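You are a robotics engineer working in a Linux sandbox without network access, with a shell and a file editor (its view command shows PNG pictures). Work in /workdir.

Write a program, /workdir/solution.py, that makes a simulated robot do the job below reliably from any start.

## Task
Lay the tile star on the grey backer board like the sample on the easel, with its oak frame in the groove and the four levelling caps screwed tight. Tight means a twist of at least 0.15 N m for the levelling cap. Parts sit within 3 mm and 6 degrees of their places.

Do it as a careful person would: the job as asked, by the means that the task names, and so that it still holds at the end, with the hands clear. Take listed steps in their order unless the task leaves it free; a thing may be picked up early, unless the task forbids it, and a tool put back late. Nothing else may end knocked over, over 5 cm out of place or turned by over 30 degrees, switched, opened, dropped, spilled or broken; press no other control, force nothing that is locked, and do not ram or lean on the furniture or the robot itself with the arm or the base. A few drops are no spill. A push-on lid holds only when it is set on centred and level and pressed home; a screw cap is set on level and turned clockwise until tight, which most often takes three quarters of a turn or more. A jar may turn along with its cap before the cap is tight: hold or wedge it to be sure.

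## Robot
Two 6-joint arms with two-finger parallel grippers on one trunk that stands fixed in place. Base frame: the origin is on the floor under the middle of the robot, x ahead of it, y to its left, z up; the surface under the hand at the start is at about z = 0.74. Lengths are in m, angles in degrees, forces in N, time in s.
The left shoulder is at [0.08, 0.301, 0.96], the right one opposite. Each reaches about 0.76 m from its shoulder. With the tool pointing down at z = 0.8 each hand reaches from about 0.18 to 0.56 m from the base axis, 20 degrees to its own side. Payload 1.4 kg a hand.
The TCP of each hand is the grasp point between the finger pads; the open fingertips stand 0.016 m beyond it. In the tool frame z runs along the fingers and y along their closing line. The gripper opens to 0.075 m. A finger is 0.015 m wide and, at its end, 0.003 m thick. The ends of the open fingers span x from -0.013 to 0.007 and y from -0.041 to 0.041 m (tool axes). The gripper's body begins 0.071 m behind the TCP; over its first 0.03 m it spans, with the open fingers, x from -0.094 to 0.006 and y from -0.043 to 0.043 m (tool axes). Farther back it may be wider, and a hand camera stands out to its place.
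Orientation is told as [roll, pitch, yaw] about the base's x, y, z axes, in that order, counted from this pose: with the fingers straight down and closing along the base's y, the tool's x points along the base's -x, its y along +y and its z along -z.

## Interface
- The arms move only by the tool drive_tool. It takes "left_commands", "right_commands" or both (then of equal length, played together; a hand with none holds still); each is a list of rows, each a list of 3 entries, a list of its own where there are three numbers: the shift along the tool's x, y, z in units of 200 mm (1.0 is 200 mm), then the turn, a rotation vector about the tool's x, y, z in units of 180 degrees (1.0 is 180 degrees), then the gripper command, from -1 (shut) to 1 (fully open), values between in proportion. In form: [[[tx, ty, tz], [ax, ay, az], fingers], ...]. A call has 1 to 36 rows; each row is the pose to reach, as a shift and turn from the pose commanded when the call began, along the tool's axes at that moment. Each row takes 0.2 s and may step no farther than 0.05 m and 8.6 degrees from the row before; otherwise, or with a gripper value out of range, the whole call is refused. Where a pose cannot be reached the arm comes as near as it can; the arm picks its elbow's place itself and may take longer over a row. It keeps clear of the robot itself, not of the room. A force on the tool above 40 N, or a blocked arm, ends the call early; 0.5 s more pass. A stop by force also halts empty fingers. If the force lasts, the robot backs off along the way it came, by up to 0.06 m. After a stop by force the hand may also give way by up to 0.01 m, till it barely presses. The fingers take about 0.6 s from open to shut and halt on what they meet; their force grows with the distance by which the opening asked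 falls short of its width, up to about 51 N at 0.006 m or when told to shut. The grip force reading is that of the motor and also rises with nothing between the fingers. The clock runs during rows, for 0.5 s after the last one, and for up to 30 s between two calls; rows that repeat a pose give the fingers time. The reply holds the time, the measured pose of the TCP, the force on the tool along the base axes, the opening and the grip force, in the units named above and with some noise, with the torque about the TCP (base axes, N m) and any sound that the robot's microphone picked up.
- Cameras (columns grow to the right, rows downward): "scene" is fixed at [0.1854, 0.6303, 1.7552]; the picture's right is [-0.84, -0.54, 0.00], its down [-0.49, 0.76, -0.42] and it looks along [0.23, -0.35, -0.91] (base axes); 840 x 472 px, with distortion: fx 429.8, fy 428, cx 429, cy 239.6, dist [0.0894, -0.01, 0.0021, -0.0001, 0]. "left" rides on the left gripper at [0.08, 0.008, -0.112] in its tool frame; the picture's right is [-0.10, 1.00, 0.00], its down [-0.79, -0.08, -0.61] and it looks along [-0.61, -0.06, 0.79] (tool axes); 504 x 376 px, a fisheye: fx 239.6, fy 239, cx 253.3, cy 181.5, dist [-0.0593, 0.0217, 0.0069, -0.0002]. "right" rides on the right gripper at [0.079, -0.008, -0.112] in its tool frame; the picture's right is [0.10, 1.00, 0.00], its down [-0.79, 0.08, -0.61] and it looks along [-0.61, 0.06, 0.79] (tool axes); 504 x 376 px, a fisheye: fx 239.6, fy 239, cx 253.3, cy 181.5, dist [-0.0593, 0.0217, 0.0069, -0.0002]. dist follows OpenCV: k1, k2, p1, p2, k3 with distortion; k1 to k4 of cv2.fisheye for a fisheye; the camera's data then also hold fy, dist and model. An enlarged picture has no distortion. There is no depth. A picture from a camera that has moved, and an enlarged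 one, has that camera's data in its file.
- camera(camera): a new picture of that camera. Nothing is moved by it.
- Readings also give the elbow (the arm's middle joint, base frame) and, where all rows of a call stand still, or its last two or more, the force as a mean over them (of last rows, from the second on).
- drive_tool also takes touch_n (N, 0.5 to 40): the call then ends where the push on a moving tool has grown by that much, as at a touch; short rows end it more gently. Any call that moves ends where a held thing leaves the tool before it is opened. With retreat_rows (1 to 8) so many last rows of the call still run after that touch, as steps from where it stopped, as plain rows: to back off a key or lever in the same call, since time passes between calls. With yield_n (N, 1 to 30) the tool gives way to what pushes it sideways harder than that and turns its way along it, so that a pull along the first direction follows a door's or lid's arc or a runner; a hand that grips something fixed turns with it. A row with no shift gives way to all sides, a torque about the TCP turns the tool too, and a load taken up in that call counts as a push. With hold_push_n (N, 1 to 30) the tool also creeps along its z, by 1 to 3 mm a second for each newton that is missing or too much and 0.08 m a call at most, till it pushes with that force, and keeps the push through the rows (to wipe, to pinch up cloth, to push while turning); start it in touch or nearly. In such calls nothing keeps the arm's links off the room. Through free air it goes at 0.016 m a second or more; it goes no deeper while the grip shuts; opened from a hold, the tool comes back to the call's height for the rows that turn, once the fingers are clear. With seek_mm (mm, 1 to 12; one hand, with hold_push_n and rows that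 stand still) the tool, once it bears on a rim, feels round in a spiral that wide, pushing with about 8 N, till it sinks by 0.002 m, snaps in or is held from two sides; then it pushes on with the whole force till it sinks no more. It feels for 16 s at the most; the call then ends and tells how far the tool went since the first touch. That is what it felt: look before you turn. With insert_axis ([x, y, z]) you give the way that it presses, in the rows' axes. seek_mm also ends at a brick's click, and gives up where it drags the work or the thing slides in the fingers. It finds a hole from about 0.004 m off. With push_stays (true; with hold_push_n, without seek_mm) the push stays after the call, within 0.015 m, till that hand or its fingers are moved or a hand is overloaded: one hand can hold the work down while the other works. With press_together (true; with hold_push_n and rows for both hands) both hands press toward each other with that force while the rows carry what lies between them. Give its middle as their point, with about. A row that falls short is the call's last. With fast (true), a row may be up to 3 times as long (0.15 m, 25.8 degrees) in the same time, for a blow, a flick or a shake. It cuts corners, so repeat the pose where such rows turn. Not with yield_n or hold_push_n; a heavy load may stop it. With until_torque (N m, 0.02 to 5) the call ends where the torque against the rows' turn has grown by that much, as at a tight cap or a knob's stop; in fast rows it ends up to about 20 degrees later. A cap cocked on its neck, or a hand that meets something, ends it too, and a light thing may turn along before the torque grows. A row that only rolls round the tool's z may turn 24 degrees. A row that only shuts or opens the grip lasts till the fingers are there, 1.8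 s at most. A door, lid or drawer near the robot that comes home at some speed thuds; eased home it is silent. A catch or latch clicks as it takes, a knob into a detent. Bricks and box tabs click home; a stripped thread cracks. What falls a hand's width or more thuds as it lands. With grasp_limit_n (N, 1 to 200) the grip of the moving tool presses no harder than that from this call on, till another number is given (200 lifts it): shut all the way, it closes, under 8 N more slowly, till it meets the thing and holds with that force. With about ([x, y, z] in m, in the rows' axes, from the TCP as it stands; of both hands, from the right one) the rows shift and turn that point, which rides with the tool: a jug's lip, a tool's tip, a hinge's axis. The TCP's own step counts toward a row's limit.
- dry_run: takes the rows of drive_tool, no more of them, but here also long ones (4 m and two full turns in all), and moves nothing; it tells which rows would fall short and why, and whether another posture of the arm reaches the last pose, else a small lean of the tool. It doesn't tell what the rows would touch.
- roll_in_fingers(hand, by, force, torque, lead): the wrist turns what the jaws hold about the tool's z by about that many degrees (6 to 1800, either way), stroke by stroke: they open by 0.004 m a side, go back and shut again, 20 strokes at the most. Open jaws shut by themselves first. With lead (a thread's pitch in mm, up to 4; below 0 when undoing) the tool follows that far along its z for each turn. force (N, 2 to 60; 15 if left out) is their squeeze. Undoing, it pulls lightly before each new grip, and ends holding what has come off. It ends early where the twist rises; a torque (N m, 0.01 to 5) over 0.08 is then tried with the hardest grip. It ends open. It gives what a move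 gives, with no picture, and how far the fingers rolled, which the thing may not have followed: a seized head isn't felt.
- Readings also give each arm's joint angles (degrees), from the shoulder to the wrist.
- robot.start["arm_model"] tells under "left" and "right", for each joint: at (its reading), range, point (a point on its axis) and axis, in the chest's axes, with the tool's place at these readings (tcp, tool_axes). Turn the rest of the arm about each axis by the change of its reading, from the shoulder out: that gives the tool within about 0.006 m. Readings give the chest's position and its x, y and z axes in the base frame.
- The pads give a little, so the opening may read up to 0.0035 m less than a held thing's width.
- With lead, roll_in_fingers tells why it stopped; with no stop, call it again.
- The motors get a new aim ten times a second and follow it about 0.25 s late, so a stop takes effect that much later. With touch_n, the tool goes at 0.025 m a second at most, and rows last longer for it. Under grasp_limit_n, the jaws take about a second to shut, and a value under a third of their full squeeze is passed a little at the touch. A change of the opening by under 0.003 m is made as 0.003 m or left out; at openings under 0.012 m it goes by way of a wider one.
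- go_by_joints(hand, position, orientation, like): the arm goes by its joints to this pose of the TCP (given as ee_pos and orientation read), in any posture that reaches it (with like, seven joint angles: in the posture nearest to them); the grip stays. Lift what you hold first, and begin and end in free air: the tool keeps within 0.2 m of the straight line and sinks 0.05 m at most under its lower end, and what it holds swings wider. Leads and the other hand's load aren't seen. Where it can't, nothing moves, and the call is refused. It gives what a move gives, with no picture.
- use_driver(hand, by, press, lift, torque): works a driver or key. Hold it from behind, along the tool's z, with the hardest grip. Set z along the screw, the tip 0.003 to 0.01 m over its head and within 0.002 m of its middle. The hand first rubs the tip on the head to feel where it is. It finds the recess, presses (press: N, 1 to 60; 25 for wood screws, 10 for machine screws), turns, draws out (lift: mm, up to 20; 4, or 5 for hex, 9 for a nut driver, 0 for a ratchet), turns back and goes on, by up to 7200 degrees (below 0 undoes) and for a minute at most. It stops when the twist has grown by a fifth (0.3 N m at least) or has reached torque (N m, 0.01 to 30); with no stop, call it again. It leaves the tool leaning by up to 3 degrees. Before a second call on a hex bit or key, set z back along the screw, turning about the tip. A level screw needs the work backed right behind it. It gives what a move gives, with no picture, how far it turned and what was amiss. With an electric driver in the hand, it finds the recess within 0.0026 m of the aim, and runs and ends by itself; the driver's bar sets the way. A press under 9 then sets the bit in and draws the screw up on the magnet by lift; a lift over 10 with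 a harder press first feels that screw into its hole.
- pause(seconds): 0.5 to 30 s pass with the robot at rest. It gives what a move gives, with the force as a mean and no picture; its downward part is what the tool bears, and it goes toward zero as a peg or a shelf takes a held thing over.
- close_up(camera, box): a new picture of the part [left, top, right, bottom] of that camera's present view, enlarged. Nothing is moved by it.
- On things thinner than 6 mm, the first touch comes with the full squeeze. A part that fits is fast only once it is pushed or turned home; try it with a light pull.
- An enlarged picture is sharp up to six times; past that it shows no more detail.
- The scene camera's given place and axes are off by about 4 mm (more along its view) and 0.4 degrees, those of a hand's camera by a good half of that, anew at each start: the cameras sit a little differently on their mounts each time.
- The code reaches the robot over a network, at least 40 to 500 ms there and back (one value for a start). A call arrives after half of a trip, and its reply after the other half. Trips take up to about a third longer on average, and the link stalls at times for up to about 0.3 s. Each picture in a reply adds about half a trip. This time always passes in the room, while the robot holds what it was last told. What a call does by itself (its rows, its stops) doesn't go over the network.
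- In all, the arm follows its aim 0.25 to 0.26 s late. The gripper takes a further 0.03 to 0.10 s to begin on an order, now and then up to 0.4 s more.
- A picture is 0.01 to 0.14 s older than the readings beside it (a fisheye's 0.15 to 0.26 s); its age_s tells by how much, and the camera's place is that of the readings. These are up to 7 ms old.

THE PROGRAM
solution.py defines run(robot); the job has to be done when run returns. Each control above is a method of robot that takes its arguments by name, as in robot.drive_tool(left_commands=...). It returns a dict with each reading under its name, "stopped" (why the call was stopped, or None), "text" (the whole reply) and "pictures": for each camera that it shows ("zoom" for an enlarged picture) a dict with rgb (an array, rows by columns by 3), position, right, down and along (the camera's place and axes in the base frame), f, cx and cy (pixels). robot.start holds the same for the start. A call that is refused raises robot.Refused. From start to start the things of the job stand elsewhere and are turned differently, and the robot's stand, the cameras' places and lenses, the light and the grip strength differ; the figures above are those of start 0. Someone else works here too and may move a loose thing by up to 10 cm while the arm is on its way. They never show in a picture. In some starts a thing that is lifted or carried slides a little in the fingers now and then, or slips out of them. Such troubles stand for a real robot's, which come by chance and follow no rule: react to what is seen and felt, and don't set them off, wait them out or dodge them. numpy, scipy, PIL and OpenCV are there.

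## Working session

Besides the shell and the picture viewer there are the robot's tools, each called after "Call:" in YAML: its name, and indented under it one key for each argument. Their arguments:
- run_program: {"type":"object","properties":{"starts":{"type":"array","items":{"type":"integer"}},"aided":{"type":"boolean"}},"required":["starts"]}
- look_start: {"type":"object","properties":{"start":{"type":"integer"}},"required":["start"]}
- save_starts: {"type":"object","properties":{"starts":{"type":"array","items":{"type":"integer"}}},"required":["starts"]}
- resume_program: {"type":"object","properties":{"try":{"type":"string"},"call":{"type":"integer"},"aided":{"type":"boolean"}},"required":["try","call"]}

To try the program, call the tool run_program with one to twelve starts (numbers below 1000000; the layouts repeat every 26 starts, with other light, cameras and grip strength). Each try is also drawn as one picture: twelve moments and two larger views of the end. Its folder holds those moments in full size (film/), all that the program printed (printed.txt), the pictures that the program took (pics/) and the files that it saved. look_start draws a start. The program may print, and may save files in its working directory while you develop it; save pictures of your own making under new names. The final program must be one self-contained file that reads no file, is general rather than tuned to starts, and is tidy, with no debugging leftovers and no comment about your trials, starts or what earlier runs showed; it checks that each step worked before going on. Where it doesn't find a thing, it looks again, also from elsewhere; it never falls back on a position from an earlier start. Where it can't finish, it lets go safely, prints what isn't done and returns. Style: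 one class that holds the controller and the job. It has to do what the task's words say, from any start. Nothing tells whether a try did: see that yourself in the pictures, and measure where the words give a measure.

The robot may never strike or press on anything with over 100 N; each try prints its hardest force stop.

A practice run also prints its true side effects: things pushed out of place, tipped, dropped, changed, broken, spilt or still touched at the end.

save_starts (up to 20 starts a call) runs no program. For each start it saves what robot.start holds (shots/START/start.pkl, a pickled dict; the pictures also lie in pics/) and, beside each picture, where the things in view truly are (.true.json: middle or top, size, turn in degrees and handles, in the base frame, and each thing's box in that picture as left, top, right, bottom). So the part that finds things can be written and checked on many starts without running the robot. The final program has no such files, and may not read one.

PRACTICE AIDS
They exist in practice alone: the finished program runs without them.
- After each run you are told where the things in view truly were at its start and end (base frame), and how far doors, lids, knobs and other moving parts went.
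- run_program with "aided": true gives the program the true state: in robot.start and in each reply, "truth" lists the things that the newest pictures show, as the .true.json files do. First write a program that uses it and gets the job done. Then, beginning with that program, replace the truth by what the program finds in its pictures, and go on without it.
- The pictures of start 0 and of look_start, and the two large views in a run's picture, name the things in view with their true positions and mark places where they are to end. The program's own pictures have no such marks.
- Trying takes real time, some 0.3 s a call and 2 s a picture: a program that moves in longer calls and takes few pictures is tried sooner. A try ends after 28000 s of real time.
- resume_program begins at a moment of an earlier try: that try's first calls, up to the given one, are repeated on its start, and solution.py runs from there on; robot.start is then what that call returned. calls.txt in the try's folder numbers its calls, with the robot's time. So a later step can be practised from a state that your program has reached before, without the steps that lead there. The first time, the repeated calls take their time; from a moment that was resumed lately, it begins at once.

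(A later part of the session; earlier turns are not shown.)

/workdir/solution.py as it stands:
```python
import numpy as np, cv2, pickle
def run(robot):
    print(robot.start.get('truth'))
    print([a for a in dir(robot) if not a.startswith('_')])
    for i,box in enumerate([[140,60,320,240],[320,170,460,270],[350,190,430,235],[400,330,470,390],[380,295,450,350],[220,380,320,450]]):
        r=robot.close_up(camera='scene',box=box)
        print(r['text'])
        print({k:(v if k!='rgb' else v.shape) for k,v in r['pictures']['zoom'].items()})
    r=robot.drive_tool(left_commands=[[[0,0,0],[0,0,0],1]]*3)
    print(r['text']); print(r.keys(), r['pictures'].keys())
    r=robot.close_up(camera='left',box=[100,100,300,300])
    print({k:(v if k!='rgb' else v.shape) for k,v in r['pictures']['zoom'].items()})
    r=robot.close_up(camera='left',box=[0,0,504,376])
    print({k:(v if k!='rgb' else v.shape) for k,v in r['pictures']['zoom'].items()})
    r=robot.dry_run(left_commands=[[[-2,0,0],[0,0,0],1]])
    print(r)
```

```bash
cd /workdir; mkdir -p dev; cat > dev/kin.py <<'EOF'
import numpy as np, cv2, pickle, time
from scipy.spatial.transform import Rotation as Ro
DOWN = np.diag([-1.0, 1.0, -1.0])
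def rx(a): c,s=np.cos(a),np.sin(a); return np.array([[1,0,0],[0,c,-s],[0,s,c]])
def ry(a): c,s=np.cos(a),np.sin(a); return np.array([[c,0,s],[0,1,0],[-s,0,c]])
def rz(a): c,s=np.cos(a),np.sin(a); return np.array([[c,-s,0],[s,c,0],[0,0,1]])
def pose(R=np.eye(3),p=(0,0,0)):
    T=np.eye(4);T[:3,:3]=R;T[:3,3]=p;return T
def inv(T): return pose(T[:3,:3].T,-T[:3,:3].T@T[:3,3])
def rotvec(R): return Ro.from_matrix(R).as_rotvec()
def rot(v): return Ro.from_rotvec(v).as_matrix()
SIDE={'left':1,'right':-1}
FORE=np.array([0.245,0,0.06])
LO=np.radians([-148,-88,2,-88,-88,-118]);HI=np.radians([148,118,175,88,88,118])
def chain(h,q):
    R=rz(q[0]);p=np.array([0.06,0.3*SIDE[h],0.96]);P=[p];A=[R[:,2]]
    p=p+R@[0.02,0,0];R=R@ry(q[1]);P.append(p);A.append(R[:,1])
    p=p+R@[0,0,0.264];R=R@ry(q[2]-np.pi/2);P.append(p);A.append(R[:,1])
    p=p+R@FORE;R=R@ry(q[3]-np.pi/2);P.append(p);A.append(R[:,1])
    p=p+R@[0,0,-0.074];R=R@rx(q[4]);P.append(p);A.append(R[:,0])
    R=R@rz(q[5]);P.append(p);A.append(R[:,2])
    return np.array(P),np.array(A),pose(R@DOWN,p+R@[-0.044,0,-0.1663])
def fk(h,q): return chain(h,q)[2]
def ik(h,T):
    R=T[:3,:3]@DOWN; w=T[:3,3]-R@[-0.044,0,-0.1663]-[0.06,0.3*SIDE[h],0.96]
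    a=np.arctan2(w[1],w[0]); R=rz(-a)@R; z=R[:,2]
    roll=-np.arcsin(z[1]); pitch=np.arctan2(z[0],z[2])
    S=rx(-roll)@ry(-pitch)@R; spin=np.arctan2(S[1,0],S[0,0])
    x=np.hypot(w[0],w[1])-0.02+0.074*np.sin(pitch); y=w[2]+0.074*np.cos(pitch)
    L=np.linalg.norm(FORE); d=np.hypot(x,y); c=(d*d-0.264**2-L*L)/(2*0.264*L)
    if abs(c)>1: return None
    bend=np.arccos(c); q2=np.arctan2(x,y)-np.arctan2(L*np.sin(bend),0.264+L*np.cos(bend))
    q3=bend+np.arctan2(0.06,0.245)
    return np.array([a,q2,q3,pitch+np.pi-q2-q3,roll,spin])
def read_pose(r,h): return pose(Ro.from_euler('xyz',r[h+'_orientation'],degrees=True).as_matrix()@DOWN,r[h+'_ee_pos'])
def read_q(r,h):
    j=r[h+'_joint angles'];s=SIDE[h]
    return np.radians([-s*j[0],j[1],j[3],j[4],s*(j[5]-90),s*j[6]])
def tool(p,yaw=0,lean=0,roll=0):
    return pose(rz(np.radians(yaw))@ry(-np.radians(lean))@rx(np.radians(roll))@DOWN,p)
def campose(c): return pose(np.array([c['right'],c['down'],c['along']]).T,c['position'])
class Log:
    def __init__(s,robot): s.r=robot;s.L=[];s.Refused=robot.Refused;s.start=robot.start;s.add('start',{},robot.start)
    def add(s,n,k,r):
        d={a:b for a,b in r.items() if a not in('pictures',)}
        d['pictures']={c:{a:b for a,b in p.items() if a!='rgb'} for c,p in r.get('pictures',{}).items()}
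        s.L.append((n,k,d))
    def __getattr__(s,n):
        def f(**k):
            r=getattr(s.r,n)(**k);s.add(n,k,r);return r
        return f
    def note(s,**k): s.L.append(('note',k,{}))
    def save(s): pickle.dump(s.L,open('log.pkl','wb'))
EOF
cat > dev/e1.py <<'EOF'
def run(robot):
    rb=Log(robot)
    try: main(rb)
    finally: rb.save()
def main(rb):
    rng=np.random.default_rng(1)
    B=np.array([0.51,0,0.753])
    cmd={}
    def gj(h,T):
        r=rb.go_by_joints(hand=h,position=T[:3,3].tolist(),orientation=Ro.from_matrix(T[:3,:3]@DOWN).as_euler('xyz',degrees=True).tolist())
        cmd[h]=T; rb.note(h=h,cmd=T); print(r['text'][:0], np.degrees(read_q(r,h)-ik(h,T)).round(2),r['time']);return r
    def go(h,T,hold=1):
        q0=ik(h,cmd[h]);q1=ik(h,T)
        n=1
        while True:
            Ts=[fk(h,q0+(q1-q0)*i/n) for i in range(n+1)]
            if all(np.linalg.norm(a[:3,3]-b[:3,3])<0.04 and np.linalg.norm(rotvec(a[:3,:3].T@b[:3,:3]))<np.radians(8) for a,b in zip(Ts,Ts[1:])): break
            n+=1
        Ts=Ts[1:]+[T]*hold
        rows=[[(D[:3,3]/0.2).tolist(),(rotvec(D[:3,:3])/np.pi).tolist(),1] for D in [inv(cmd[h])@t for t in Ts]]
        r=rb.drive_tool(**{h+'_commands':rows})
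        cmd[h]=T;rb.note(h=h,cmd=T);print(h,n,np.degrees(q1-q0).round(1),np.degrees(read_q(r,h)-q1).round(2),r['stopped'],r[h+'_contact_force'],r[h+'_moment'],r['time'])
        return r
    home={h:tool([0.28,0.42*SIDE[h],0.96]) for h in SIDE}
    for h in SIDE: gj(h,home[h])
    for h in SIDE:
        s=SIDE[h]
        go(h,tool([0.42,0.08*s,0.92],-30*s,10))
        k=0
        while k<22:
            p=B+[rng.uniform(-0.09,0.07),rng.uniform(-0.08,0.08),rng.uniform(0.06,0.14)]
            az=np.arctan2(p[1]-0.3*s,p[0]-0.06)
            T=pose(rz(az)@ry(-np.radians(rng.uniform(0,35)))@rx(np.radians(rng.uniform(-15,15)))@rz(np.radians(rng.uniform(-80,80)))@DOWN,p)
            q=ik(h,T)
            if q is None or (q<LO+0.1).any() or (q>HI-0.1).any() or q[2]<0.5: continue
            if (T@[-0.094,0,-0.1,1])[0]>0.62 or np.abs(q-ik(h,cmd[h])).max()>2: continue
            k+=1
            go(h,T)
            rb.close_up(camera=h,box=[130,20,375,265])
            if k%6==0: rb.camera(camera=h)
        go(h,tool([0.42,0.08*s,0.92],-30*s,10))
        go(h,home[h])
EOF
python3 - <<'EOF'
import sys;sys.path.insert(0,'/workdir/dev')
from kin import *
for i in range(3):
    d=pickle.load(open(f'/workdir/shots/{i}/start.pkl','rb'))
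    for h in SIDE: print(np.degrees(ik(h,read_pose(d,h))-read_q(d,h)).round(2), np.abs(fk(h,ik(h,read_pose(d,h)))-read_pose(d,h)).max())
EOF
cat dev/kin.py dev/e1.py > solution.py
```

```text
[-0.02  0.05  0.04  0.01  0.01  0.02] 1.1102230246251565e-16
[-0.01  0.02 -0.03  0.01 -0.02  0.01] 3.3306690738754696e-16
[-0.05 -0.01  0.01 -0.04  0.04  0.05] 2.220446049250313e-16
[ 0.05 -0.08  0.   -0.03 -0.07 -0.05] 4.440892098500626e-16
[ 0.05 -0.04  0.11 -0.02  0.01  0.05] 1.9855490200694687e-16
[-0.04 -0.03 -0.05  0.05 -0.02 -0.06] 2.220446049250313e-16
```

Call:
run_program:
  starts: [9]

```text
start 9: the program ran to its end; ended at 160 s after 102 calls; force stops 0; side effects: none; picture: runs/005_start9/film.png
truly, at the start (base frame, m): blue and white tile middle [0.342, -0.082, 0.745], turned -153.0 degrees; green and white tile middle [0.319, -0.187, 0.745], turned -168.0 degrees; oak frame strip middle [0.483, 0.508, 0.752], turned -88.0 degrees; blue and white tile middle [0.386, 0.362, 0.745], turned -10.0 degrees; green and white tile middle [0.446, -0.248, 0.745], turned 69.0 degrees; oak frame strip middle [0.589, -0.297, 0.752], turned 55.0 degrees; blue and white tile middle [0.391, 0.173, 0.745], turned -139.0 degrees; green and white tile middle [0.468, -0.154, 0.745], turned 110.0 degrees; oak frame strip middle [0.642, 0.157, 0.752], turned 180.0 degrees; blue and white tile middle [0.34, 0.02, 0.745], turned -163.0 degrees; green and white tile middle [0.534, -0.511, 0.745], turned 131.0 degrees; oak frame strip middle [0.716, -0.219, 0.752], turned -74.0 degrees; levelling cap middle [0.366, 0.275, 0.751], turned -163.0 degrees; levelling cap middle [0.345, -0.484, 0.751], turned -77.0 degrees; levelling cap middle [0.341, 0.454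, 0.751], turned 67.0 degrees; levelling cap middle [0.469, -0.361, 0.751], turned -154.0 degrees
truly, at the end (base frame, m): blue and white tile middle [0.342, -0.082, 0.745], turned -153.0 degrees; green and white tile middle [0.319, -0.187, 0.745], turned -168.0 degrees; oak frame strip middle [0.483, 0.508, 0.752], turned -88.0 degrees; blue and white tile middle [0.386, 0.362, 0.745], turned -10.0 degrees; green and white tile middle [0.446, -0.248, 0.745], turned 69.0 degrees; oak frame strip middle [0.589, -0.297, 0.752], turned 55.0 degrees; blue and white tile middle [0.391, 0.173, 0.745], turned -139.0 degrees; green and white tile middle [0.468, -0.154, 0.745], turned 110.0 degrees; oak frame strip middle [0.642, 0.157, 0.752], turned 180.0 degrees; blue and white tile middle [0.34, 0.02, 0.745], turned -163.0 degrees; green and white tile middle [0.534, -0.511, 0.745], turned 131.0 degrees; oak frame strip middle [0.716, -0.219, 0.752], turned -74.0 degrees; levelling cap middle [0.366, 0.275, 0.751], turned -163.0 degrees; levelling cap middle [0.345, -0.484, 0.751], turned -77.0 degrees; levelling cap middle [0.341, 0.454, 0.751], turned 67.0 degrees; levelling cap middle [0.469, -0.361, 0.751], turned -154.0 degrees
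7  0.05 -0.11 -0.36 -0.34] None [-3.9, -0.5, 1.3] [-0.02, 0.01, -0.03] 98.2
right 5 [ 11.6 -17.7  26.2  -6.1 -10.3 -40.9] [-0.26  0.53 -0.34  0.31  0.13  0.41] None [3.6, -1.1, -1.0] [-0.02, -0.01, 0.01] 101.8
right 5 [  7.3  33.7 -63.8  34.5 -13.2   9.1] [-0.15 -0.49  2.1  -1.05  0.18 -0.29] None [-8.3, -7.7, -0.9] [0.09, -0.06, -0.01] 104.6
right 9 [  0.1 -12.2  16.5   4.6  10.4  64.1] [-0.01  0.36 -0.09  0.12 -0.09 -0.08] None [-2.1, -2.8, -0.6] [0.04, -0.04, -0.05] 108.3
right 3 [ -9.9  -9.9  24.5 -30.4   7.4   3.5] [ 0.2   0.95 -1.    0.58 -0.34 -0.26] None [2.0, 1.8, -1.1] [-0.03, 0.03, -0.03] 110.8
right 13 [ -8.5   2.2  -0.1  29.1  10.5 -82.1] [ 0.14 -0.35  0.06 -0.1  -0.26  0.01] None [-0.5, -0.4, 0.3] [0.01, -0.04, 0.01] 115.2
right 4 [  7.8  10.7 -32.3  21.9 -28.1   1.3] [-0.36 -0.14  0.2  -0.37  0.34  0.04] None [-2.5, -1.9, -0.6] [0.02, -0.05, -0.05] 117.9
right 16 [ 1.520e+01  6.800e+00 -1.390e+01  1.000e-01  5.500e+00  1.129e+02] [-0.08  0.45 -1.33  0.71  0.04 -0.09] None [-4.2, -4.8, -2.0] [0.03, -0.08, -0.02] 123.6
right 7 [-12.1 -14.9  29.9 -34.6  -4.6 -30.1] [ 0.1   0.76 -0.73  0.62  0.25  0.33] None [-3.8, -3.7, -1.6] [0.02, 0.0, 0.07] 127.0
right 3 [  2.7  -5.7  12.2   3.6  11.2 -10.1] [-0.24  0.71 -0.3  -0.44 -0.1   0.13] None [2.3, 0.4, -0.7] [0.03, -0.02, -0.01] 129.6
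right 5 [  3.9   1.2   6.4 -21.2   2.9 -34.7] [-0.19 -0.12 -0.58  0.5  -0.12  0.29] None [-1.1, -1.1, 0.2] [-0.01, 0.04, 0.02] 132.4
right 6 [ -6.2  -4.4   4.7   9.9  -0.  -40.1] [ 0.1   0.47 -0.45 -0.    0.11  0.28] None [4.7, 3.7, -1.3] [0.02, 0.0, 0.02] 135.4
right 12 [ -9.2   9.7 -26.1  10.   11.7  97.1] [ 0.29 -0.17 -0.08 -0.02 -0.28 -0.23] None [-8.8, -2.6, -1.6] [0.02, -0.09, -0.02] 139.7
right 4 [ 18.1  -7.1  18.3  -5.1 -18.7  -3.6] [-0.09  0.8  -0.29  0.15 -0.08  0.  ] None [3.0, 2.6, -1.8] [0.0, -0.04, 0.0] 143.0
right 6 [ 3.6  2.6 -3.9 10.1 -8.6 40.8] [-0.29 -0.13 -0.14  0.23  0.48 -0.16] None [-1.1, -1.5, -0.6] [0.02, 0.02, -0.02] 146.1
right 4 [ -5.9   7.4  -6.4 -21.3  22.   10. ] [ 0.28 -0.51  0.07  0.24 -0.13 -0.26] None [-1.6, -2.3, 0.9] [-0.01, -0.01, -0.03] 148.7
right 14 [  -4.    -7.1   10.1   -4.3  -10.2 -105.8] [ 0.15  0.67 -0.33  0.18  0.09  0.24] None [1.5, 1.8, 0.5] [-0.03, 0.01, 0.0] 153.3
right 5 [-3.3 -8.1 -9.9 42.6  1.6 29.2] [ 0.22  0.27  0.57 -0.44 -0.16 -0.24] None [4.5, 2.8, 0.0] [-0.01, 0.05, -0.06] 156.2
right 12 [-55.8 -30.9  33.5   7.5   0.2  25.8] [ 0.44  0.01  0.09 -0.3  -0.2  -0.34] None [1.9, 0.0, 0.8] [-0.01, 0.01, 0.02] 159.8
```

```bash
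cd /workdir; d=$(ls -d runs/*/ | tail -1); ls $d; cat $d/printed.txt
```

```text
calls.txt
film
film.png
log.pkl
pics
printed.txt
solution.py
 [-0.04  0.41 -0.31 -0.    0.4   0.04] 1.5
 [-0.26  0.31 -0.21  0.1   0.    0.36] 2.7
left 12 [-55.8  30.9 -33.5  -7.5   0.2  25.8] [ 0.08 -0.43  0.07  0.36 -0.24 -0.06] None [-1.4, 1.0, -0.6] [0.01, 0.0, 0.01] 6.3
left 4 [  5.    2.3  23.6 -49.   -6.4 -14.4] [-0.13 -0.34 -0.28  0.15  0.35  0.34] None [-0.3, -0.4, 0.4] [-0.01, 0.03, 0.06] 8.2
left 3 [ -2.8  10.4 -25.6  32.9  -5.5  -4.8] [ 0.19 -0.24  0.16 -0.    0.13  0.16] None [-3.3, 1.9, -0.4] [-0.03, 0.0, 0.02] 10.7
left 11 [ -6.5   7.4 -20.9  19.1  10.3  89.8] [ 0.18 -0.69  1.04 -0.81 -0.3  -0.34] None [-3.1, 2.4, -0.3] [-0.02, -0.01, -0.02] 14.8
left 3 [ -0.1  -3.4  12.  -26.1   3.1  -8.2] [ 0.11  0.83 -0.64  0.33 -0.12  0.28] None [3.0, -2.6, 0.7] [-0.03, -0.01, 0.04] 17.2
left 4 [ -0.2   2.6  -6.4  28.7   2.3 -10.1] [ 0.14 -0.19  0.33 -0.15 -0.23  0.13] None [-2.0, 2.2, -0.9] [-0.05, 0.0, 0.01] 19.9
left 4 [ 11.3 -24.8  43.7 -42.6 -17.1 -12.7] [ 0.05  0.41 -0.4   0.5   0.07 -0.  ] None [6.0, -3.2, 0.3] [0.01, 0.02, 0.1] 22.6
left 9 [-22.6  15.8 -30.9  11.9  26.3 -41.7] [ 0.19 -0.46  0.44 -0.33 -0.27  0.18] None [-3.0, 1.8, 0.0] [-0.06, 0.01, -0.01] 26.8
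left 4 [ -1.7  10.8 -15.8  10.2  -0.8 -28.6] [ 0.2  -0.38  0.27 -0.07  0.06  0.3 ] None [-2.4, 3.6, -0.2] [-0.05, -0.05, 0.0] 29.4
left 6 [ 17.7 -26.1  43.2 -26.  -25.1  23.4] [-0.11  0.45 -0.32  0.26  0.35 -0.45] None [2.0, -1.4, 0.3] [0.01, 0.0, -0.05] 32.5
left 3 [-7.9  5.4 -3.4  5.9 18.4 -2.4] [ 0.13 -0.28  0.33 -0.2  -0.23  0.32] None [-1.0, 2.1, -0.5] [-0.02, -0.03, 0.03] 35.0
left 3 [  9.6  26.2 -55.6  41.7  -7.1 -11.5] [ 0.08 -0.71  1.83 -1.01  0.17 -0.06] None [-8.4, 4.5, -2.7] [0.01, -0.06, 0.02] 37.4
left 4 [-10.1   3.    2.6  -3.5  -4.9  29.5] [ 0.03  0.03 -0.6   0.28  0.23 -0.21] None [1.5, -1.1, 0.9] [0.05, 0.01, 0.0] 40.0
left 10 [ 17.  -11.3  16.3 -21.    7.5  54.1] [-0.03  1.01 -1.22  0.8  -0.22 -0.16] None [5.2, -2.9, 0.5] [0.07, 0.02, 0.01] 44.6
left 4 [ -9.4 -16.   42.  -28.3  -8.    6.3] [ 0.33  0.7  -0.46 -0.03  0.26 -0.21] None [-2.4, 1.4, -0.7] [0.07, -0.06, -0.03] 47.2
left 3 [  7.5  24.8 -56.5  50.2   2.5  -4.9] [-0.07 -0.79  2.03 -0.88 -0.23  0.15] None [-12.4, 5.7, -2.0] [-0.06, -0.04, 0.02] 49.7
left 12 [ -8.1 -21.5  33.5 -13.8   9.1 -80.8] [ 0.05  0.15  0.23 -0.16 -0.17  0.16] None [1.7, -1.3, -0.3] [0.0, 0.0, 0.01] 53.9
left 3 [ -9.9  17.3 -14.7  -5.6  11.2 -11.3] [-0.09 -1.02  0.95 -0.15 -0.2   0.17] None [0.0, -0.4, 0.5] [-0.02, 0.06, 0.03] 56.4
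left 5 [ 12.1  -4.3   5.8 -17.3 -31.8  -6.3] [-0.16  0.26  0.29 -0.27  0.22  0.15] None [6.2, -5.1, -0.6] [0.1, 0.04, -0.01] 59.3
left 5 [-0.1 -2.4  3.6 14.4 11.5 28.7] [-0.07  0.14  0.29 -0.46 -0.09 -0.09] None [2.1, -1.5, 0.0] [0.02, -0.01, -0.03] 62.8
left 3 [-12.8   7.6 -24.1  18.7  13.2  22.8] [-0.03 -1.05  1.22 -0.71 -0.28 -0.11] None [-3.7, 3.7, -0.6] [-0.04, 0.04, -0.04] 65.2
left 4 [ 13.9 -33.   59.5 -40.2  -8.9  -1.8] [-0.01  0.7  -0.45  0.34  0.34  0.05] None [5.7, -2.2, -1.0] [0.05, 0.04, 0.07] 67.9
left 6 [ -5.4  18.  -29.2  20.  -13.2  47.5] [ 0.32 -0.65  0.91 -0.48  0.18 -0.38] None [-4.1, 3.3, 1.2] [0.06, 0.01, -0.01] 70.9
left 8 [  3.7  -8.8  -2.7  19.8  13.3 -62.6] [-0.02  0.17  0.77 -0.54 -0.04  0.14] None [0.0, 0.1, 0.4] [0.01, 0.02, -0.01] 74.3
left 12 [ 55.8 -30.9  33.5   7.5  -0.2 -25.8] [-0.04  0.51 -0.41 -0.2   0.2  -0.16] None [1.6, 0.5, 1.3] [-0.01, 0.04, 0.01] 77.9
right 12 [ 55.8  30.9 -33.5  -7.5  -0.2 -25.8] [-0.08 -0.13  0.27  0.06  0.14  0.26] None [-2.9, -2.8, -1.2] [0.01, 0.0, 0.01] 81.5
right 7 [  4.4   2.7  21.5 -39.6  -5.5 -55.1] [-0.17 -0.11 -0.56  0.41  0.32  0.31] None [0.4, -0.7, 0.6] [-0.03, 0.03, 0.04] 84.1
right 3 [-0.3  1.4 -3.5  6.4 -1.2 19.4] [ 0.03  0.03 -0.28  0.02  0.12 -0.21] None [-4.5, -2.6, 0.5] [0.02, -0.07, -0.05] 86.6
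right 6 [-12.4  -8.    4.    2.8  12.8 -31. ] [ 0.13  0.18  0.    0.17 -0.1   0.11] None [4.1, 2.0, 0.6] [-0.1, -0.01, 0.06] 89.6
right 4 [ 14.7  29.2 -44.8  24.4 -20.4   0.9] [-0.1  -0.27 -0.12  0.03  0.26 -0.26] None [8.0, 6.0, 0.6] [-0.04, 0.05, 0.03] 92.5
right 4 [ -5.6 -30.2  54.5 -42.1  10.9  -6.2] [-0.04  0.55 -0.67  0.83 -0.13  0.26] None [1.7, 1.2, 0.5] [-0.05, -0.01, 0.0] 95.1
right 6 [-12.   17.6 -24.2   4.7  13.8  51.5] [-0.01 -0.27  0.05 -0.11 -0.36 -0.34] None [-3.9, -0.5, 1.3] [-0.02, 0.01, -0.03] 98.2
right 5 [ 11.6 -17.7  26.2  -6.1 -10.3 -40.9] [-0.26  0.53 -0.34  0.31  0.13  0.41] None [3.6, -1.1, -1.0] [-0.02, -0.01, 0.01] 101.8
right 5 [  7.3  33.7 -63.8  34.5 -13.2   9.1] [-0.15 -0.49  2.1  -1.05  0.18 -0.29] None [-8.3, -7.7, -0.9] [0.09, -0.06, -0.01] 104.6
right 9 [  0.1 -12.2  16.5   4.6  10.4  64.1] [-0.01  0.36 -0.09  0.12 -0.09 -0.08] None [-2.1, -2.8, -0.6] [0.04, -0.04, -0.05] 108.3
right 3 [ -9.9  -9.9  24.5 -30.4   7.4   3.5] [ 0.2   0.95 -1.    0.58 -0.34 -0.26] None [2.0, 1.8, -1.1] [-0.03, 0.03, -0.03] 110.8
right 13 [ -8.5   2.2  -0.1  29.1  10.5 -82.1] [ 0.14 -0.35  0.06 -0.1  -0.26  0.01] None [-0.5, -0.4, 0.3] [0.01, -0.04, 0.01] 115.2
right 4 [  7.8  10.7 -32.3  21.9 -28.1   1.3] [-0.36 -0.14  0.2  -0.37  0.34  0.04] None [-2.5, -1.9, -0.6] [0.02, -0.05, -0.05] 117.9
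right 16 [ 1.520e+01  6.800e+00 -1.390e+01  1.000e-01  5.500e+00  1.129e+02] [-0.08  0.45 -1.33  0.71  0.04 -0.09] None [-4.2, -4.8, -2.0] [0.03, -0.08, -0.02] 123.6
right 7 [-12.1 -14.9  29.9 -34.6  -4.6 -30.1] [ 0.1   0.76 -0.73  0.62  0.25  0.33] None [-3.8, -3.7, -1.6] [0.02, 0.0, 0.07] 127.0
right 3 [  2.7  -5.7  12.2   3.6  11.2 -10.1] [-0.24  0.71 -0.3  -0.44 -0.1   0.13] None [2.3, 0.4, -0.7] [0.03, -0.02, -0.01] 129.6
right 5 [  3.9   1.2   6.4 -21.2   2.9 -34.7] [-0.19 -0.12 -0.58  0.5  -0.12  0.29] None [-1.1, -1.1, 0.2] [-0.01, 0.04, 0.02] 132.4
right 6 [ -6.2  -4.4   4.7   9.9  -0.  -40.1] [ 0.1   0.47 -0.45 -0.    0.11  0.28] None [4.7, 3.7, -1.3] [0.02, 0.0, 0.02] 135.4
right 12 [ -9.2   9.7 -26.1  10.   11.7  97.1] [ 0.29 -0.17 -0.08 -0.02 -0.28 -0.23] None [-8.8, -2.6, -1.6] [0.02, -0.09, -0.02] 139.7
right 4 [ 18.1  -7.1  18.3  -5.1 -18.7  -3.6] [-0.09  0.8  -0.29  0.15 -0.08  0.  ] None [3.0, 2.6, -1.8] [0.0, -0.04, 0.0] 143.0
right 6 [ 3.6  2.6 -3.9 10.1 -8.6 40.8] [-0.29 -0.13 -0.14  0.23  0.48 -0.16] None [-1.1, -1.5, -0.6] [0.02, 0.02, -0.02] 146.1
right 4 [ -5.9   7.4  -6.4 -21.3  22.   10. ] [ 0.28 -0.51  0.07  0.24 -0.13 -0.26] None [-1.6, -2.3, 0.9] [-0.01, -0.01, -0.03] 148.7
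right 14 [  -4.    -7.1   10.1   -4.3  -10.2 -105.8] [ 0.15  0.67 -0.33  0.18  0.09  0.24] None [1.5, 1.8, 0.5] [-0.03, 0.01, 0.0] 153.3
right 5 [-3.3 -8.1 -9.9 42.6  1.6 29.2] [ 0.22  0.27  0.57 -0.44 -0.16 -0.24] None [4.5, 2.8, 0.0] [-0.01, 0.05, -0.06] 156.2
right 12 [-55.8 -30.9  33.5   7.5   0.2  25.8] [ 0.44  0.01  0.09 -0.3  -0.2  -0.34] None [1.9, 0.0, 0.8] [-0.01, 0.01, 0.02] 159.8
```

```bash
cd /workdir; cat > sheet.py <<'EOF'
import cv2,numpy as np,sys,glob
def sheet(fs,cols,out='v/a.png',scale=1.0,label=True):
    ims=[cv2.imread(f) if isinstance(f,str) else f for f in fs]
    ims=[cv2.resize(i,None,fx=scale,fy=scale,interpolation=cv2.INTER_AREA if scale<1 else cv2.INTER_CUBIC) for i in ims]
    H=max(i.shape[0] for i in ims);W=max(i.shape[1] for i in ims)
    S=np.zeros((H*((len(ims)+cols-1)//cols),W*min(cols,len(ims)),3),np.uint8)
    for k,i in enumerate(ims):
        if label and isinstance(fs[k],str): cv2.putText(i,fs[k].split('/')[-1][:-4],(3,14),0,0.45,(0,255,255),1)
        S[k//cols*H:k//cols*H+i.shape[0],k%cols*W:k%cols*W+i.shape[1]]=i
    cv2.imwrite(out,S)
if __name__=='__main__': sheet(sys.argv[3:],int(sys.argv[1]),scale=float(sys.argv[2]))
EOF
python3 sheet.py 3 1 $(ls runs/005_start9/pics/*zoom.png | awk 'NR%5==1' | head -9); ls runs/005_start9/pics | grep png | tr '\n' ' '
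```

```text
000_left.png 000_right.png 000_scene.png 006_zoom.png 008_zoom.png 011_zoom.png 013_zoom.png 016_zoom.png 018_zoom.png 019_left.png 022_zoom.png 024_zoom.png 027_zoom.png 029_zoom.png 031_zoom.png 034_zoom.png 035_left.png 038_zoom.png 040_zoom.png 043_zoom.png 045_zoom.png 048_zoom.png 050_zoom.png 051_left.png 054_zoom.png 056_zoom.png 059_zoom.png 061_zoom.png 068_zoom.png 071_zoom.png 073_zoom.png 076_zoom.png 078_zoom.png 081_zoom.png 082_right.png 084_zoom.png 087_zoom.png 089_zoom.png 092_zoom.png 094_zoom.png 097_zoom.png 098_right.png 100_zoom.png 103_zoom.png 105_zoom.png 108_zoom.png 110_zoom.png 113_zoom.png 114_right.png 116_zoom.png 118_zoom.png 121_zoom.png 123_zoom.png 
```

View /workdir/v/a.png

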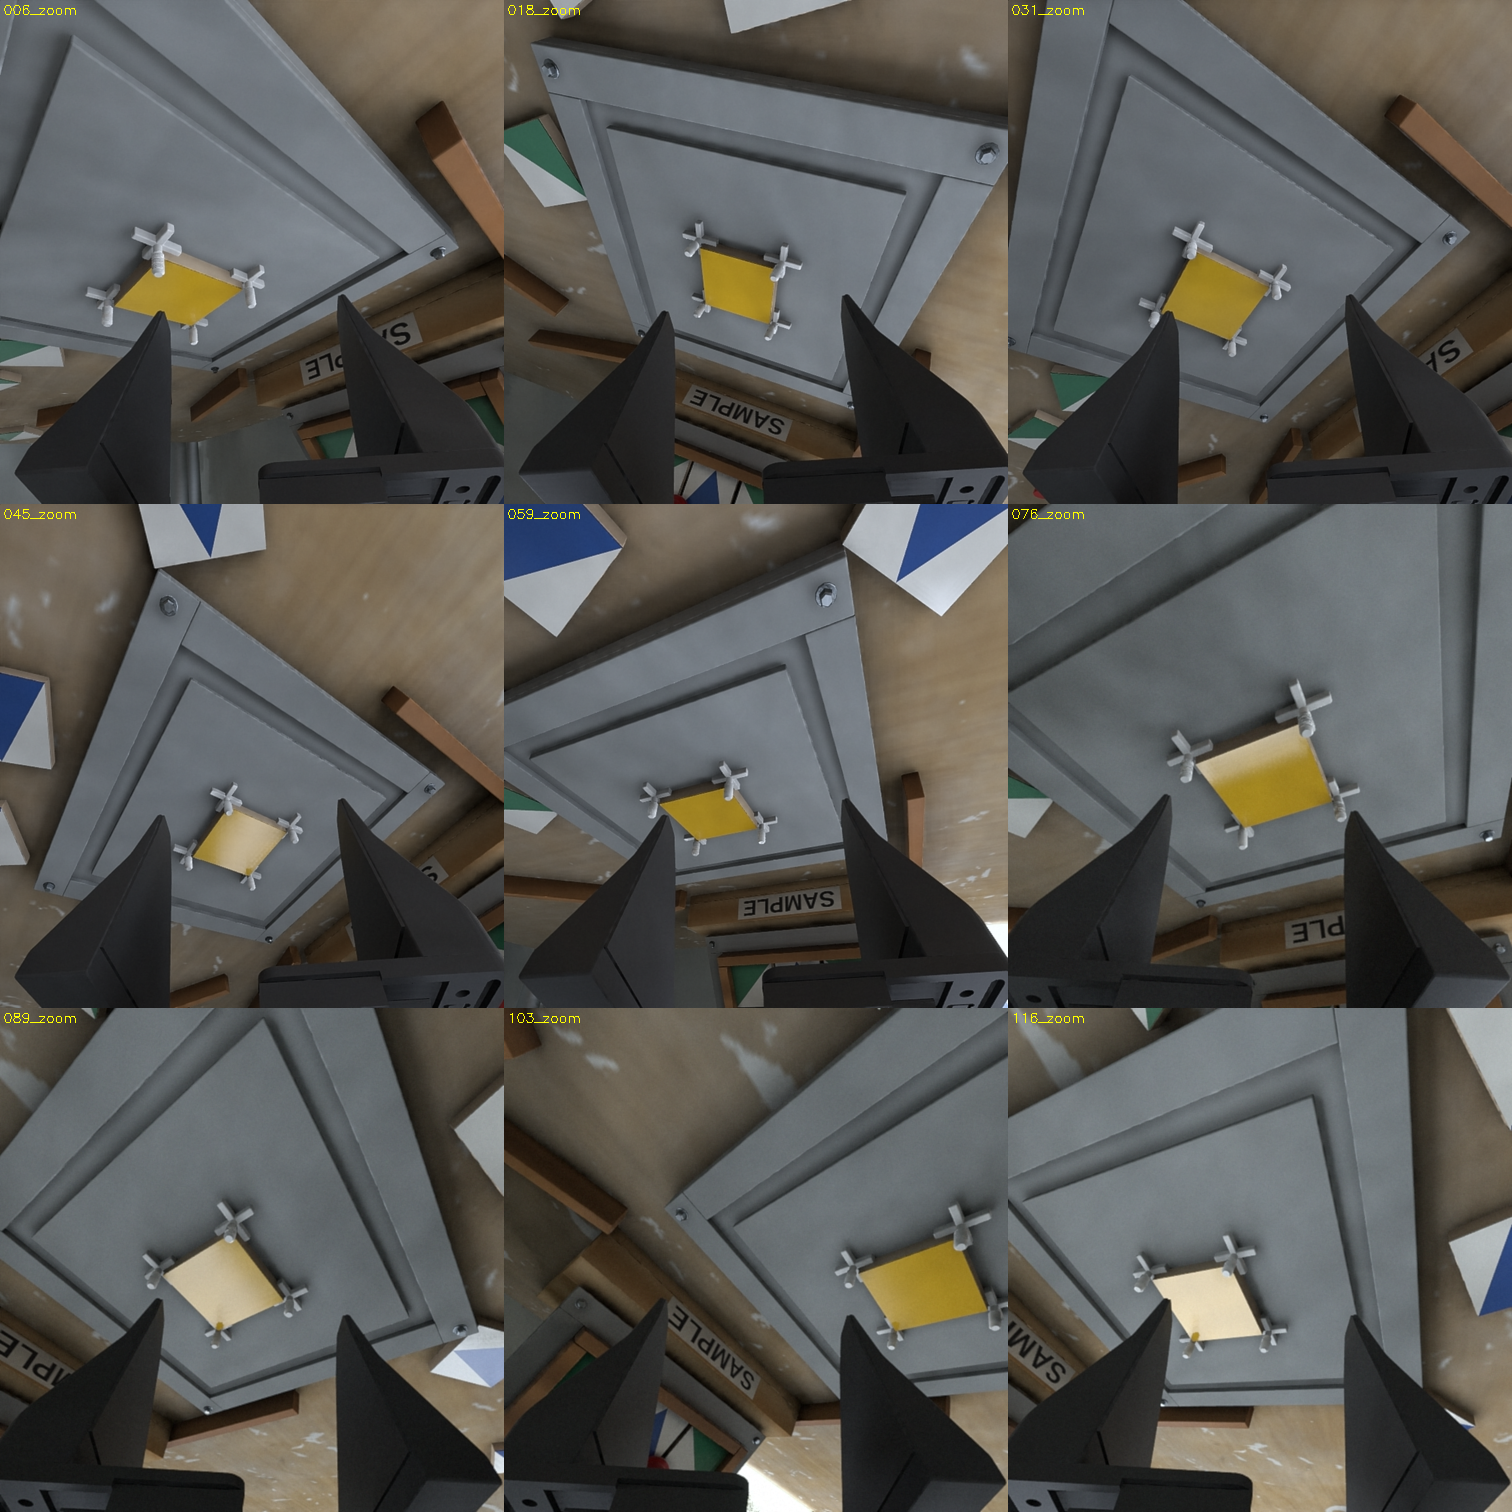

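```bash
cd /workdir; cat > dev/tools.py <<'EOF'
import sys,glob,json
sys.path.insert(0,'/workdir/dev');sys.path.insert(0,'/workdir')
from kin import *
from sheet import sheet
np.set_printoptions(precision=4,suppress=True,linewidth=200)
def load(run):
    run=glob.glob(f'/workdir/runs/{run}*')[0]
    L=pickle.load(open(run+'/log.pkl','rb'))
    fs=[f for f in sorted(glob.glob(run+'/pics/*.png'),key=lambda f:int(f.split('/')[-1].split('_')[0])) if '/000_' not in f]
    k=0
    for n,a,r in L[1:]:
        for c,p in r.get('pictures',{}).items():
            p['file']=fs[k];k+=1
    return L
def rgb(p): return cv2.imread(p['file'])[:,:,::-1].copy()
EOF
cat > ba0.py <<'EOF'
from dev.tools import *
from scipy.optimize import least_squares
from scipy.ndimage import map_coordinates
L=load('005')
V=[]
for n,a,r in L:
    if n in('drive_tool','go_by_joints'): last=r
    if n=='note': cmd=a['cmd']
    if n=='close_up':
        p=r['pictures']['zoom'];h=a['camera']
        V.append(dict(h=h,p=p,C=campose(p),im=rgb(p),tcp=read_pose(last,h),cmd=cmd,keys=list(r)))
print(V[0]['keys'],V[0]['p']['f'])
for h in SIDE:
    M=np.array([inv(v['tcp'])@v['C'] for v in V if v['h']==h]);print(M.mean(0)[:3],M.std(0)[:3,3])
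pickle.dump(V,open('v/V.pkl','wb'))
def sq(s,z): 
    c=[(s,s,z),(-s,s,z),(-s,-s,z),(s,-s,z)];return [(c[i],c[i-1]) for i in range(4)]
def proj(v,X):
    return np.c_[X[:,0]/X[:,2]*v['p']['f']+v['p']['cx'],X[:,1]/X[:,2]*v['p']['f']+v['p']['cy']]
B=pose(rz(0.03),[0.509,-0.003,0.753])
ims=[]
for v in V[::5]:
    im=v['im'][:,:,::-1].copy();T=inv(v['C'])@B
    for s in sq(0.028,0.01)+sq(0.09,0)+sq(0.104,0)+sq(0.13,0):
        u=proj(v,np.array(s)@T[:3,:3].T+T[:3,3]);cv2.line(im,tuple(u[0].astype(int)),tuple(u[1].astype(int)),(0,0,255))
    ims.append(im)
sheet(ims,3,scale=0.6)
EOF
python3 ba0.py
```

```text
['stopped', 'text', '1.46 times; it has an f, cx and cy of its own', 'pictures'] 350.0
[[-0.0982 -0.7874 -0.6086  0.0791]
 [ 0.9952 -0.0777 -0.0601  0.0081]
 [ 0.     -0.6115  0.7912 -0.1119]] [0.0004 0.0006 0.0003]
[[ 0.0973 -0.7868 -0.6095  0.0793]
 [ 0.9952  0.0769  0.0596 -0.0076]
 [ 0.     -0.6124  0.7906 -0.1119]] [0.0005 0.0007 0.0004]
```

View /workdir/v/a.png

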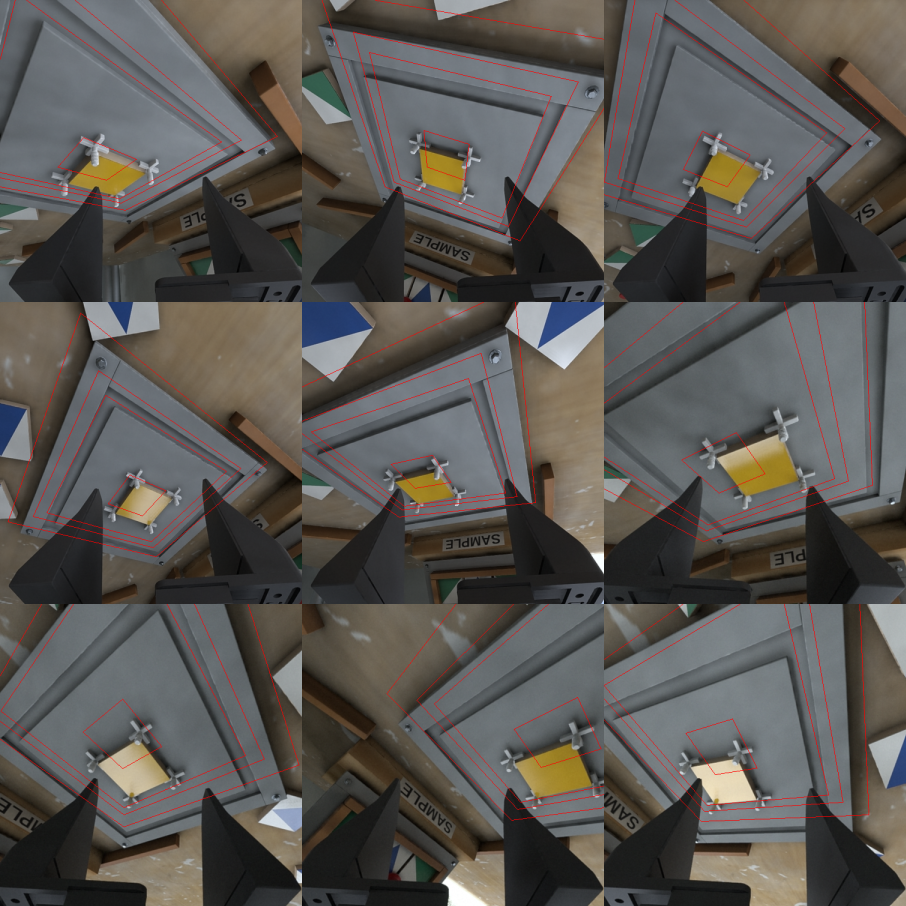

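```bash
cd /workdir; cat > ba1.py <<'EOF'
from dev.tools import *
from scipy.optimize import least_squares
V=pickle.load(open('v/V.pkl','rb'))
def sq(s,z): 
    c=[(s,s,z),(-s,s,z),(-s,-s,z),(s,-s,z)];return [(c[i],c[i-1]) for i in range(4)]
def proj(v,X):
    return np.stack([X[...,0]/X[...,2]*v['p']['f']+v['p']['cx'],X[...,1]/X[...,2]*v['p']['f']+v['p']['cy']],-1)
def tf(T,X): return X@T[:3,:3].T+T[:3,3]
G=dict(bed=0.089,gro=0.103,out=0.127,dep=0.005,th=0.013,yh=0.010,y=0.028,cw=0.0018,cl=0.013,ch=0.004,pit=0.03)
def model(G):
    S=[];
    def add(segs,n,nm):
        for a,b in segs:
            a=np.array(a);b=np.array(b)
            for t in (np.arange(n)+.5)/n: S.append((a+(b-a)*t,(b-a)/np.linalg.norm(b-a),nm))
    add(sq(G['y'],G['yh']),7,'y');add(sq(G['y'],0),7,'yb');add(sq(G['bed'],0),18,'bed');add(sq(G['gro'],0),20,'gro');add(sq(G['out'],0),22,'out')
    add(sq(G['bed'],-G['dep']),18,'bedb');add(sq(G['gro'],-G['dep']),20,'grob');add(sq(G['out'],-G['th']),22,'outb')
    return np.array([s[0] for s in S]),np.array([s[1] for s in S]),np.array([s[2] for s in S])
def boxes(G):
    b=[([-G['y']]*2+[0],[G['y']]*2+[G['yh']]),([-G['bed']]*2+[-.01],[G['bed']]*2+[0]),([-G['out']]*2+[-G['th']],[G['out']]*2+[-G['dep']])]
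    o,g=G['out'],G['gro']
    b+=[([g,-o,-.01],[o,o,0]),([-o,-o,-.01],[-g,o,0]),([-o,g,-.01],[o,o,0]),([-o,-o,-.01],[o,-g,0])]
    for sx in(1,-1):
        for sy in (1,-1): b.append(([.03*sx-.004,.03*sy-.004,0],[.03*sx+.004,.03*sy+.004,.025]));b.append(([.03*sx-.014,.03*sy-.003,0],[.03*sx+.014,.03*sy+.003,.005]));b.append(([.03*sx-.003,.03*sy-.014,0],[.03*sx+.003,.03*sy+.014,.005]))
    return np.array(b)
def vis(X,o,b):
    d=o-X;lo=(b[None,:,0]+2e-4-X[:,None])/d[:,None];hi=(b[None,:,1]-2e-4-X[:,None])/d[:,None]
    t0=np.minimum(lo,hi).max(2);t1=np.maximum(lo,hi).min(2)
    return ~((t1>np.maximum(t0,0))).any(1)
masks={}
for h in SIDE:
    m=np.array([v['im'] for v in V if v['h']==h]).astype(float).mean(3)
    masks[h]=cv2.dilate((np.percentile(m,85,axis=0)<70).astype(np.uint8),np.ones((9,9)));masks[h][:250]=0
def measure(v,T,G,rng,sig):
    X,D,N=model(G);Xc=tf(T,X);u=proj(v,Xc);t=proj(v,tf(T,X+D*1e-3))-u;t/=np.linalg.norm(t,axis=1)[:,None];n=t[:,::-1]*[1,-1]
    ok=(u>6).all(1)&(u<497).all(1)&(Xc[:,2]>0.03)&vis(X,inv(T)[:3,3],boxes(G))
    ok[ok]&=masks[v['h']][u[ok,1].astype(int),u[ok,0].astype(int)]==0
    i=np.where(ok)[0];s=np.arange(-rng-1,rng+1.01,0.5);a=np.arange(-4,5,1.)
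    P=(u[i,None,None]+n[i,None,None]*s[None,:,None,None]+t[i,None,None]*a[None,None,:,None]).astype(np.float32)
    pr=cv2.remap(v['f'],P[...,0].reshape(len(i),-1),P[...,1].reshape(len(i),-1),cv2.INTER_LINEAR,borderMode=cv2.BORDER_REPLICATE).reshape(len(i),len(s),len(a),3).mean(2)
    g=np.linalg.norm(pr[:,2:]-pr[:,:-2],axis=2);s=s[1:-1]
    pk=(g[:,1:-1]>=g[:,2:])&(g[:,1:-1]>g[:,:-2])
    sc=np.where(pk,np.sqrt(g[:,1:-1])*np.exp(-s[1:-1]**2/2/sig**2),0);k=sc.argmax(1)+1;r=np.arange(len(i))
    d=s[k]+0.25*(g[r,k-1]-g[r,k+1])/(g[r,k-1]-2*g[r,k]+g[r,k+1]-1e-6);w=np.clip(g[r,k]/8,0,1)*(sc.max(1)>0)*(g[r,k]>2)
    return i,n[i],(u[i]*n[i]).sum(1)+d,w
def dT(x): return pose(rot(x[:3]),x[3:6])
B=pose(rz(0.03),[0.509,-0.003,0.753])
def score(v,T):
    X,D,N=model(G);u=proj(v,tf(T,X));t=proj(v,tf(T,X+D*1e-3))-u;t/=np.linalg.norm(t,axis=1)[:,None]
    ok=(u>3).all(1)&(u<500).all(1)&np.isin(N,['y','bed','gro','out']);u=u[ok].astype(int);t=t[ok];ok=masks[v['h']][u[:,1],u[:,0]]==0;u=u[ok];t=t[ok]
    g=np.linalg.norm(v['gx'][u[:,1],u[:,0]]*t[:,1:]-v['gy'][u[:,1],u[:,0]]*t[:,:1],axis=1)
    return np.minimum(g,12).sum()/(len(g)+20)
def track(v,T,sched):
    X=model(G)[0]
    for rng,sig in sched:
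        i,n,c,w=measure(v,T,G,rng,sig)
        f=lambda x:np.r_[w*((proj(v,tf(T@dT(x),X[i]))*n).sum(1)-c),x*[30,30,30,100,100,100]]
        r=least_squares(f,np.zeros(6),loss='cauchy',f_scale=max(.4,sig/4),x_scale=.01);T=T@dT(r.x)
    return T,np.median(np.abs(r.fun[:-6][w>.5]))
from scipy import ndimage as ni
for v in V:
    v['f']=cv2.GaussianBlur(v['im'].astype(np.float32),(0,0),0.6);v['gx']=cv2.Sobel(v['f'],-1,1,0)/8;v['gy']=cv2.Sobel(v['f'],-1,0,1)/8
    T=inv(v['C'])@B
    f=v['f'];m=(f[...,0]>125)&(f[...,0]-f[...,2]>25)&((f[...,0]>190)|(f[...,2]<f[...,0]*.45))&(f[...,1]>f[...,0]*.7);m=ni.binary_opening(m,iterations=3)
    l,k=ni.label(m);u0=proj(v,tf(T,np.array([0,0,.01])))
    cs=[np.array(c[::-1]) for j,c in enumerate(ni.center_of_mass(m,l,range(1,k+1))) if (l==j+1).sum()>300]
    if cs:
        c=min(cs,key=lambda c:np.linalg.norm(c-u0))
        if np.linalg.norm(c-u0)<110:
            a=np.r_[(u0-[v['p']['cx'],v['p']['cy']])/v['p']['f'],1];b=np.r_[(c-[v['p']['cx'],v['p']['cy']])/v['p']['f'],1]
            T=pose(rot(np.cross(a/np.linalg.norm(a),b/np.linalg.norm(b))))@T
    best=[]
    for a in(-.05,0,.05):
      for sc in(.96,1,1.04,1.08):
        T0=T@pose(rz(a));T0[:3,3]*=sc
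        T1,e=track(v,T0,[(16,10),(10,6),(6,3),(3,2)]);best.append((score(v,T1),e,T1))
    v['s'],e,v['T']=max(best,key=lambda b:b[0]);print(round(v['s'],1),round(e,2),end=' | ')
good=[v for v in V if v['s']>5]
keys=['bed','gro','out','dep','th','yh']
for it in range(5):
    M=[measure(v,v['T'],G,4,2.5) for v in good]
    for k in range(3):
        X=model(G)[0];dX=[(model({**G,q:G[q]+1e-5})[0]-X)/1e-5 for q in keys]
        H=np.zeros((len(keys),)*2);g=np.zeros(len(keys));keep=[]
        for v,(i,n,c,w) in zip(good,M):
            f=lambda T,X:(proj(v,tf(T,X[i]))*n).sum(1)-c
            r=f(v['T'],X);W=w/(1+(r/.5)**2)
            Jp=np.array([(f(v['T']@dT(e*1e-6),X)-r)/1e-6 for e in np.eye(6)]).T;Jg=np.array([(f(v['T'],X+d*1e-6)-r)/1e-6 for d in dX]).T
            A=np.linalg.inv(Jp.T*W@Jp);C=Jg.T*W@Jp;H+=Jg.T*W@Jg-C@A@C.T;g+=Jg.T*W@r-C@A@(Jp.T*W@r);keep.append((A,C,Jp.T*W@r))
        x=-np.linalg.solve(H,g)
        for q,d in zip(keys,x):G[q]+=d
        for v,(A,C,b) in zip(good,keep): v['T']=v['T']@dT(-A@(b+C.T@x));v['cov']=A
    print({k:round(G[k]*1000,2) for k in keys})
pickle.dump([{k:v[k] for k in('h','p','C','im','tcp','cmd','T','s','cov')} for v in good],open('v/V2.pkl','wb'));print(len(good))
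ims=[]
for v in V[::5]:
    im=v['im'][:,:,::-1].copy();i,n,c,w=measure(v,v['T'],G,3,2)
    for u in proj(v,tf(v['T'],model(G)[0][i])): cv2.circle(im,tuple(np.round(u).astype(int)),1,(0,0,255),-1)
    ims.append(im)
sheet(ims,3,scale=0.8)
EOF
time python3 ba1.py
```

```text
9.5 0.48 | 7.1 0.19 | 9.2 0.74 | 8.3 0.42 | 8.7 0.67 | 7.8 0.53 | 8.6 0.66 | 6.0 0.92 | 9.6 0.42 | 8.6 0.52 | 7.8 0.54 | 8.2 0.35 | 7.9 0.14 | 8.5 0.53 | 8.1 0.47 | 9.2 0.64 | 8.0 0.5 | 8.2 0.55 | 6.6 0.69 | 9.0 0.67 | 8.9 0.64 | 7.1 0.7 | 8.6 0.54 | 8.5 0.57 | 9.3 0.6 | 3.0 0.9 | 9.2 0.55 | 9.0 0.38 | 8.7 0.58 | 4.1 0.19 | 9.0 0.49 | 9.2 0.58 | 9.1 0.57 | 6.3 0.36 | 9.0 0.81 | 9.4 0.46 | 8.4 0.82 | 8.5 0.36 | 8.8 0.66 | 6.9 0.65 | 9.3 0.3 | 8.7 0.63 | 8.6 0.51 | 7.4 0.61 | {'bed': np.float64(89.57), 'gro': np.float64(103.0), 'out': np.float64(126.35), 'dep': np.float64(4.48), 'th': np.float64(13.98), 'yh': np.float64(9.86)}
{'bed': np.float64(89.78), 'gro': np.float64(103.05), 'out': np.float64(125.63), 'dep': np.float64(4.52), 'th': np.float64(15.12), 'yh': np.float64(9.88)}
{'bed': np.float64(89.84), 'gro': np.float64(103.08), 'out': np.float64(125.52), 'dep': np.float64(4.58), 'th': np.float64(15.58), 'yh': np.float64(9.9)}
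{'bed': np.float64(89.85), 'gro': np.float64(103.08), 'out': np.float64(125.5), 'dep': np.float64(4.6), 'th': np.float64(15.63), 'yh': np.float64(9.89)}
{'bed': np.float64(89.86), 'gro': np.float64(103.09), 'out': np.float64(125.51), 'dep': np.float64(4.6), 'th': np.float64(15.64), 'yh': np.float64(9.89)}
42
real	0m51.688s
user	0m51.203s
sys	0m1.372s
```

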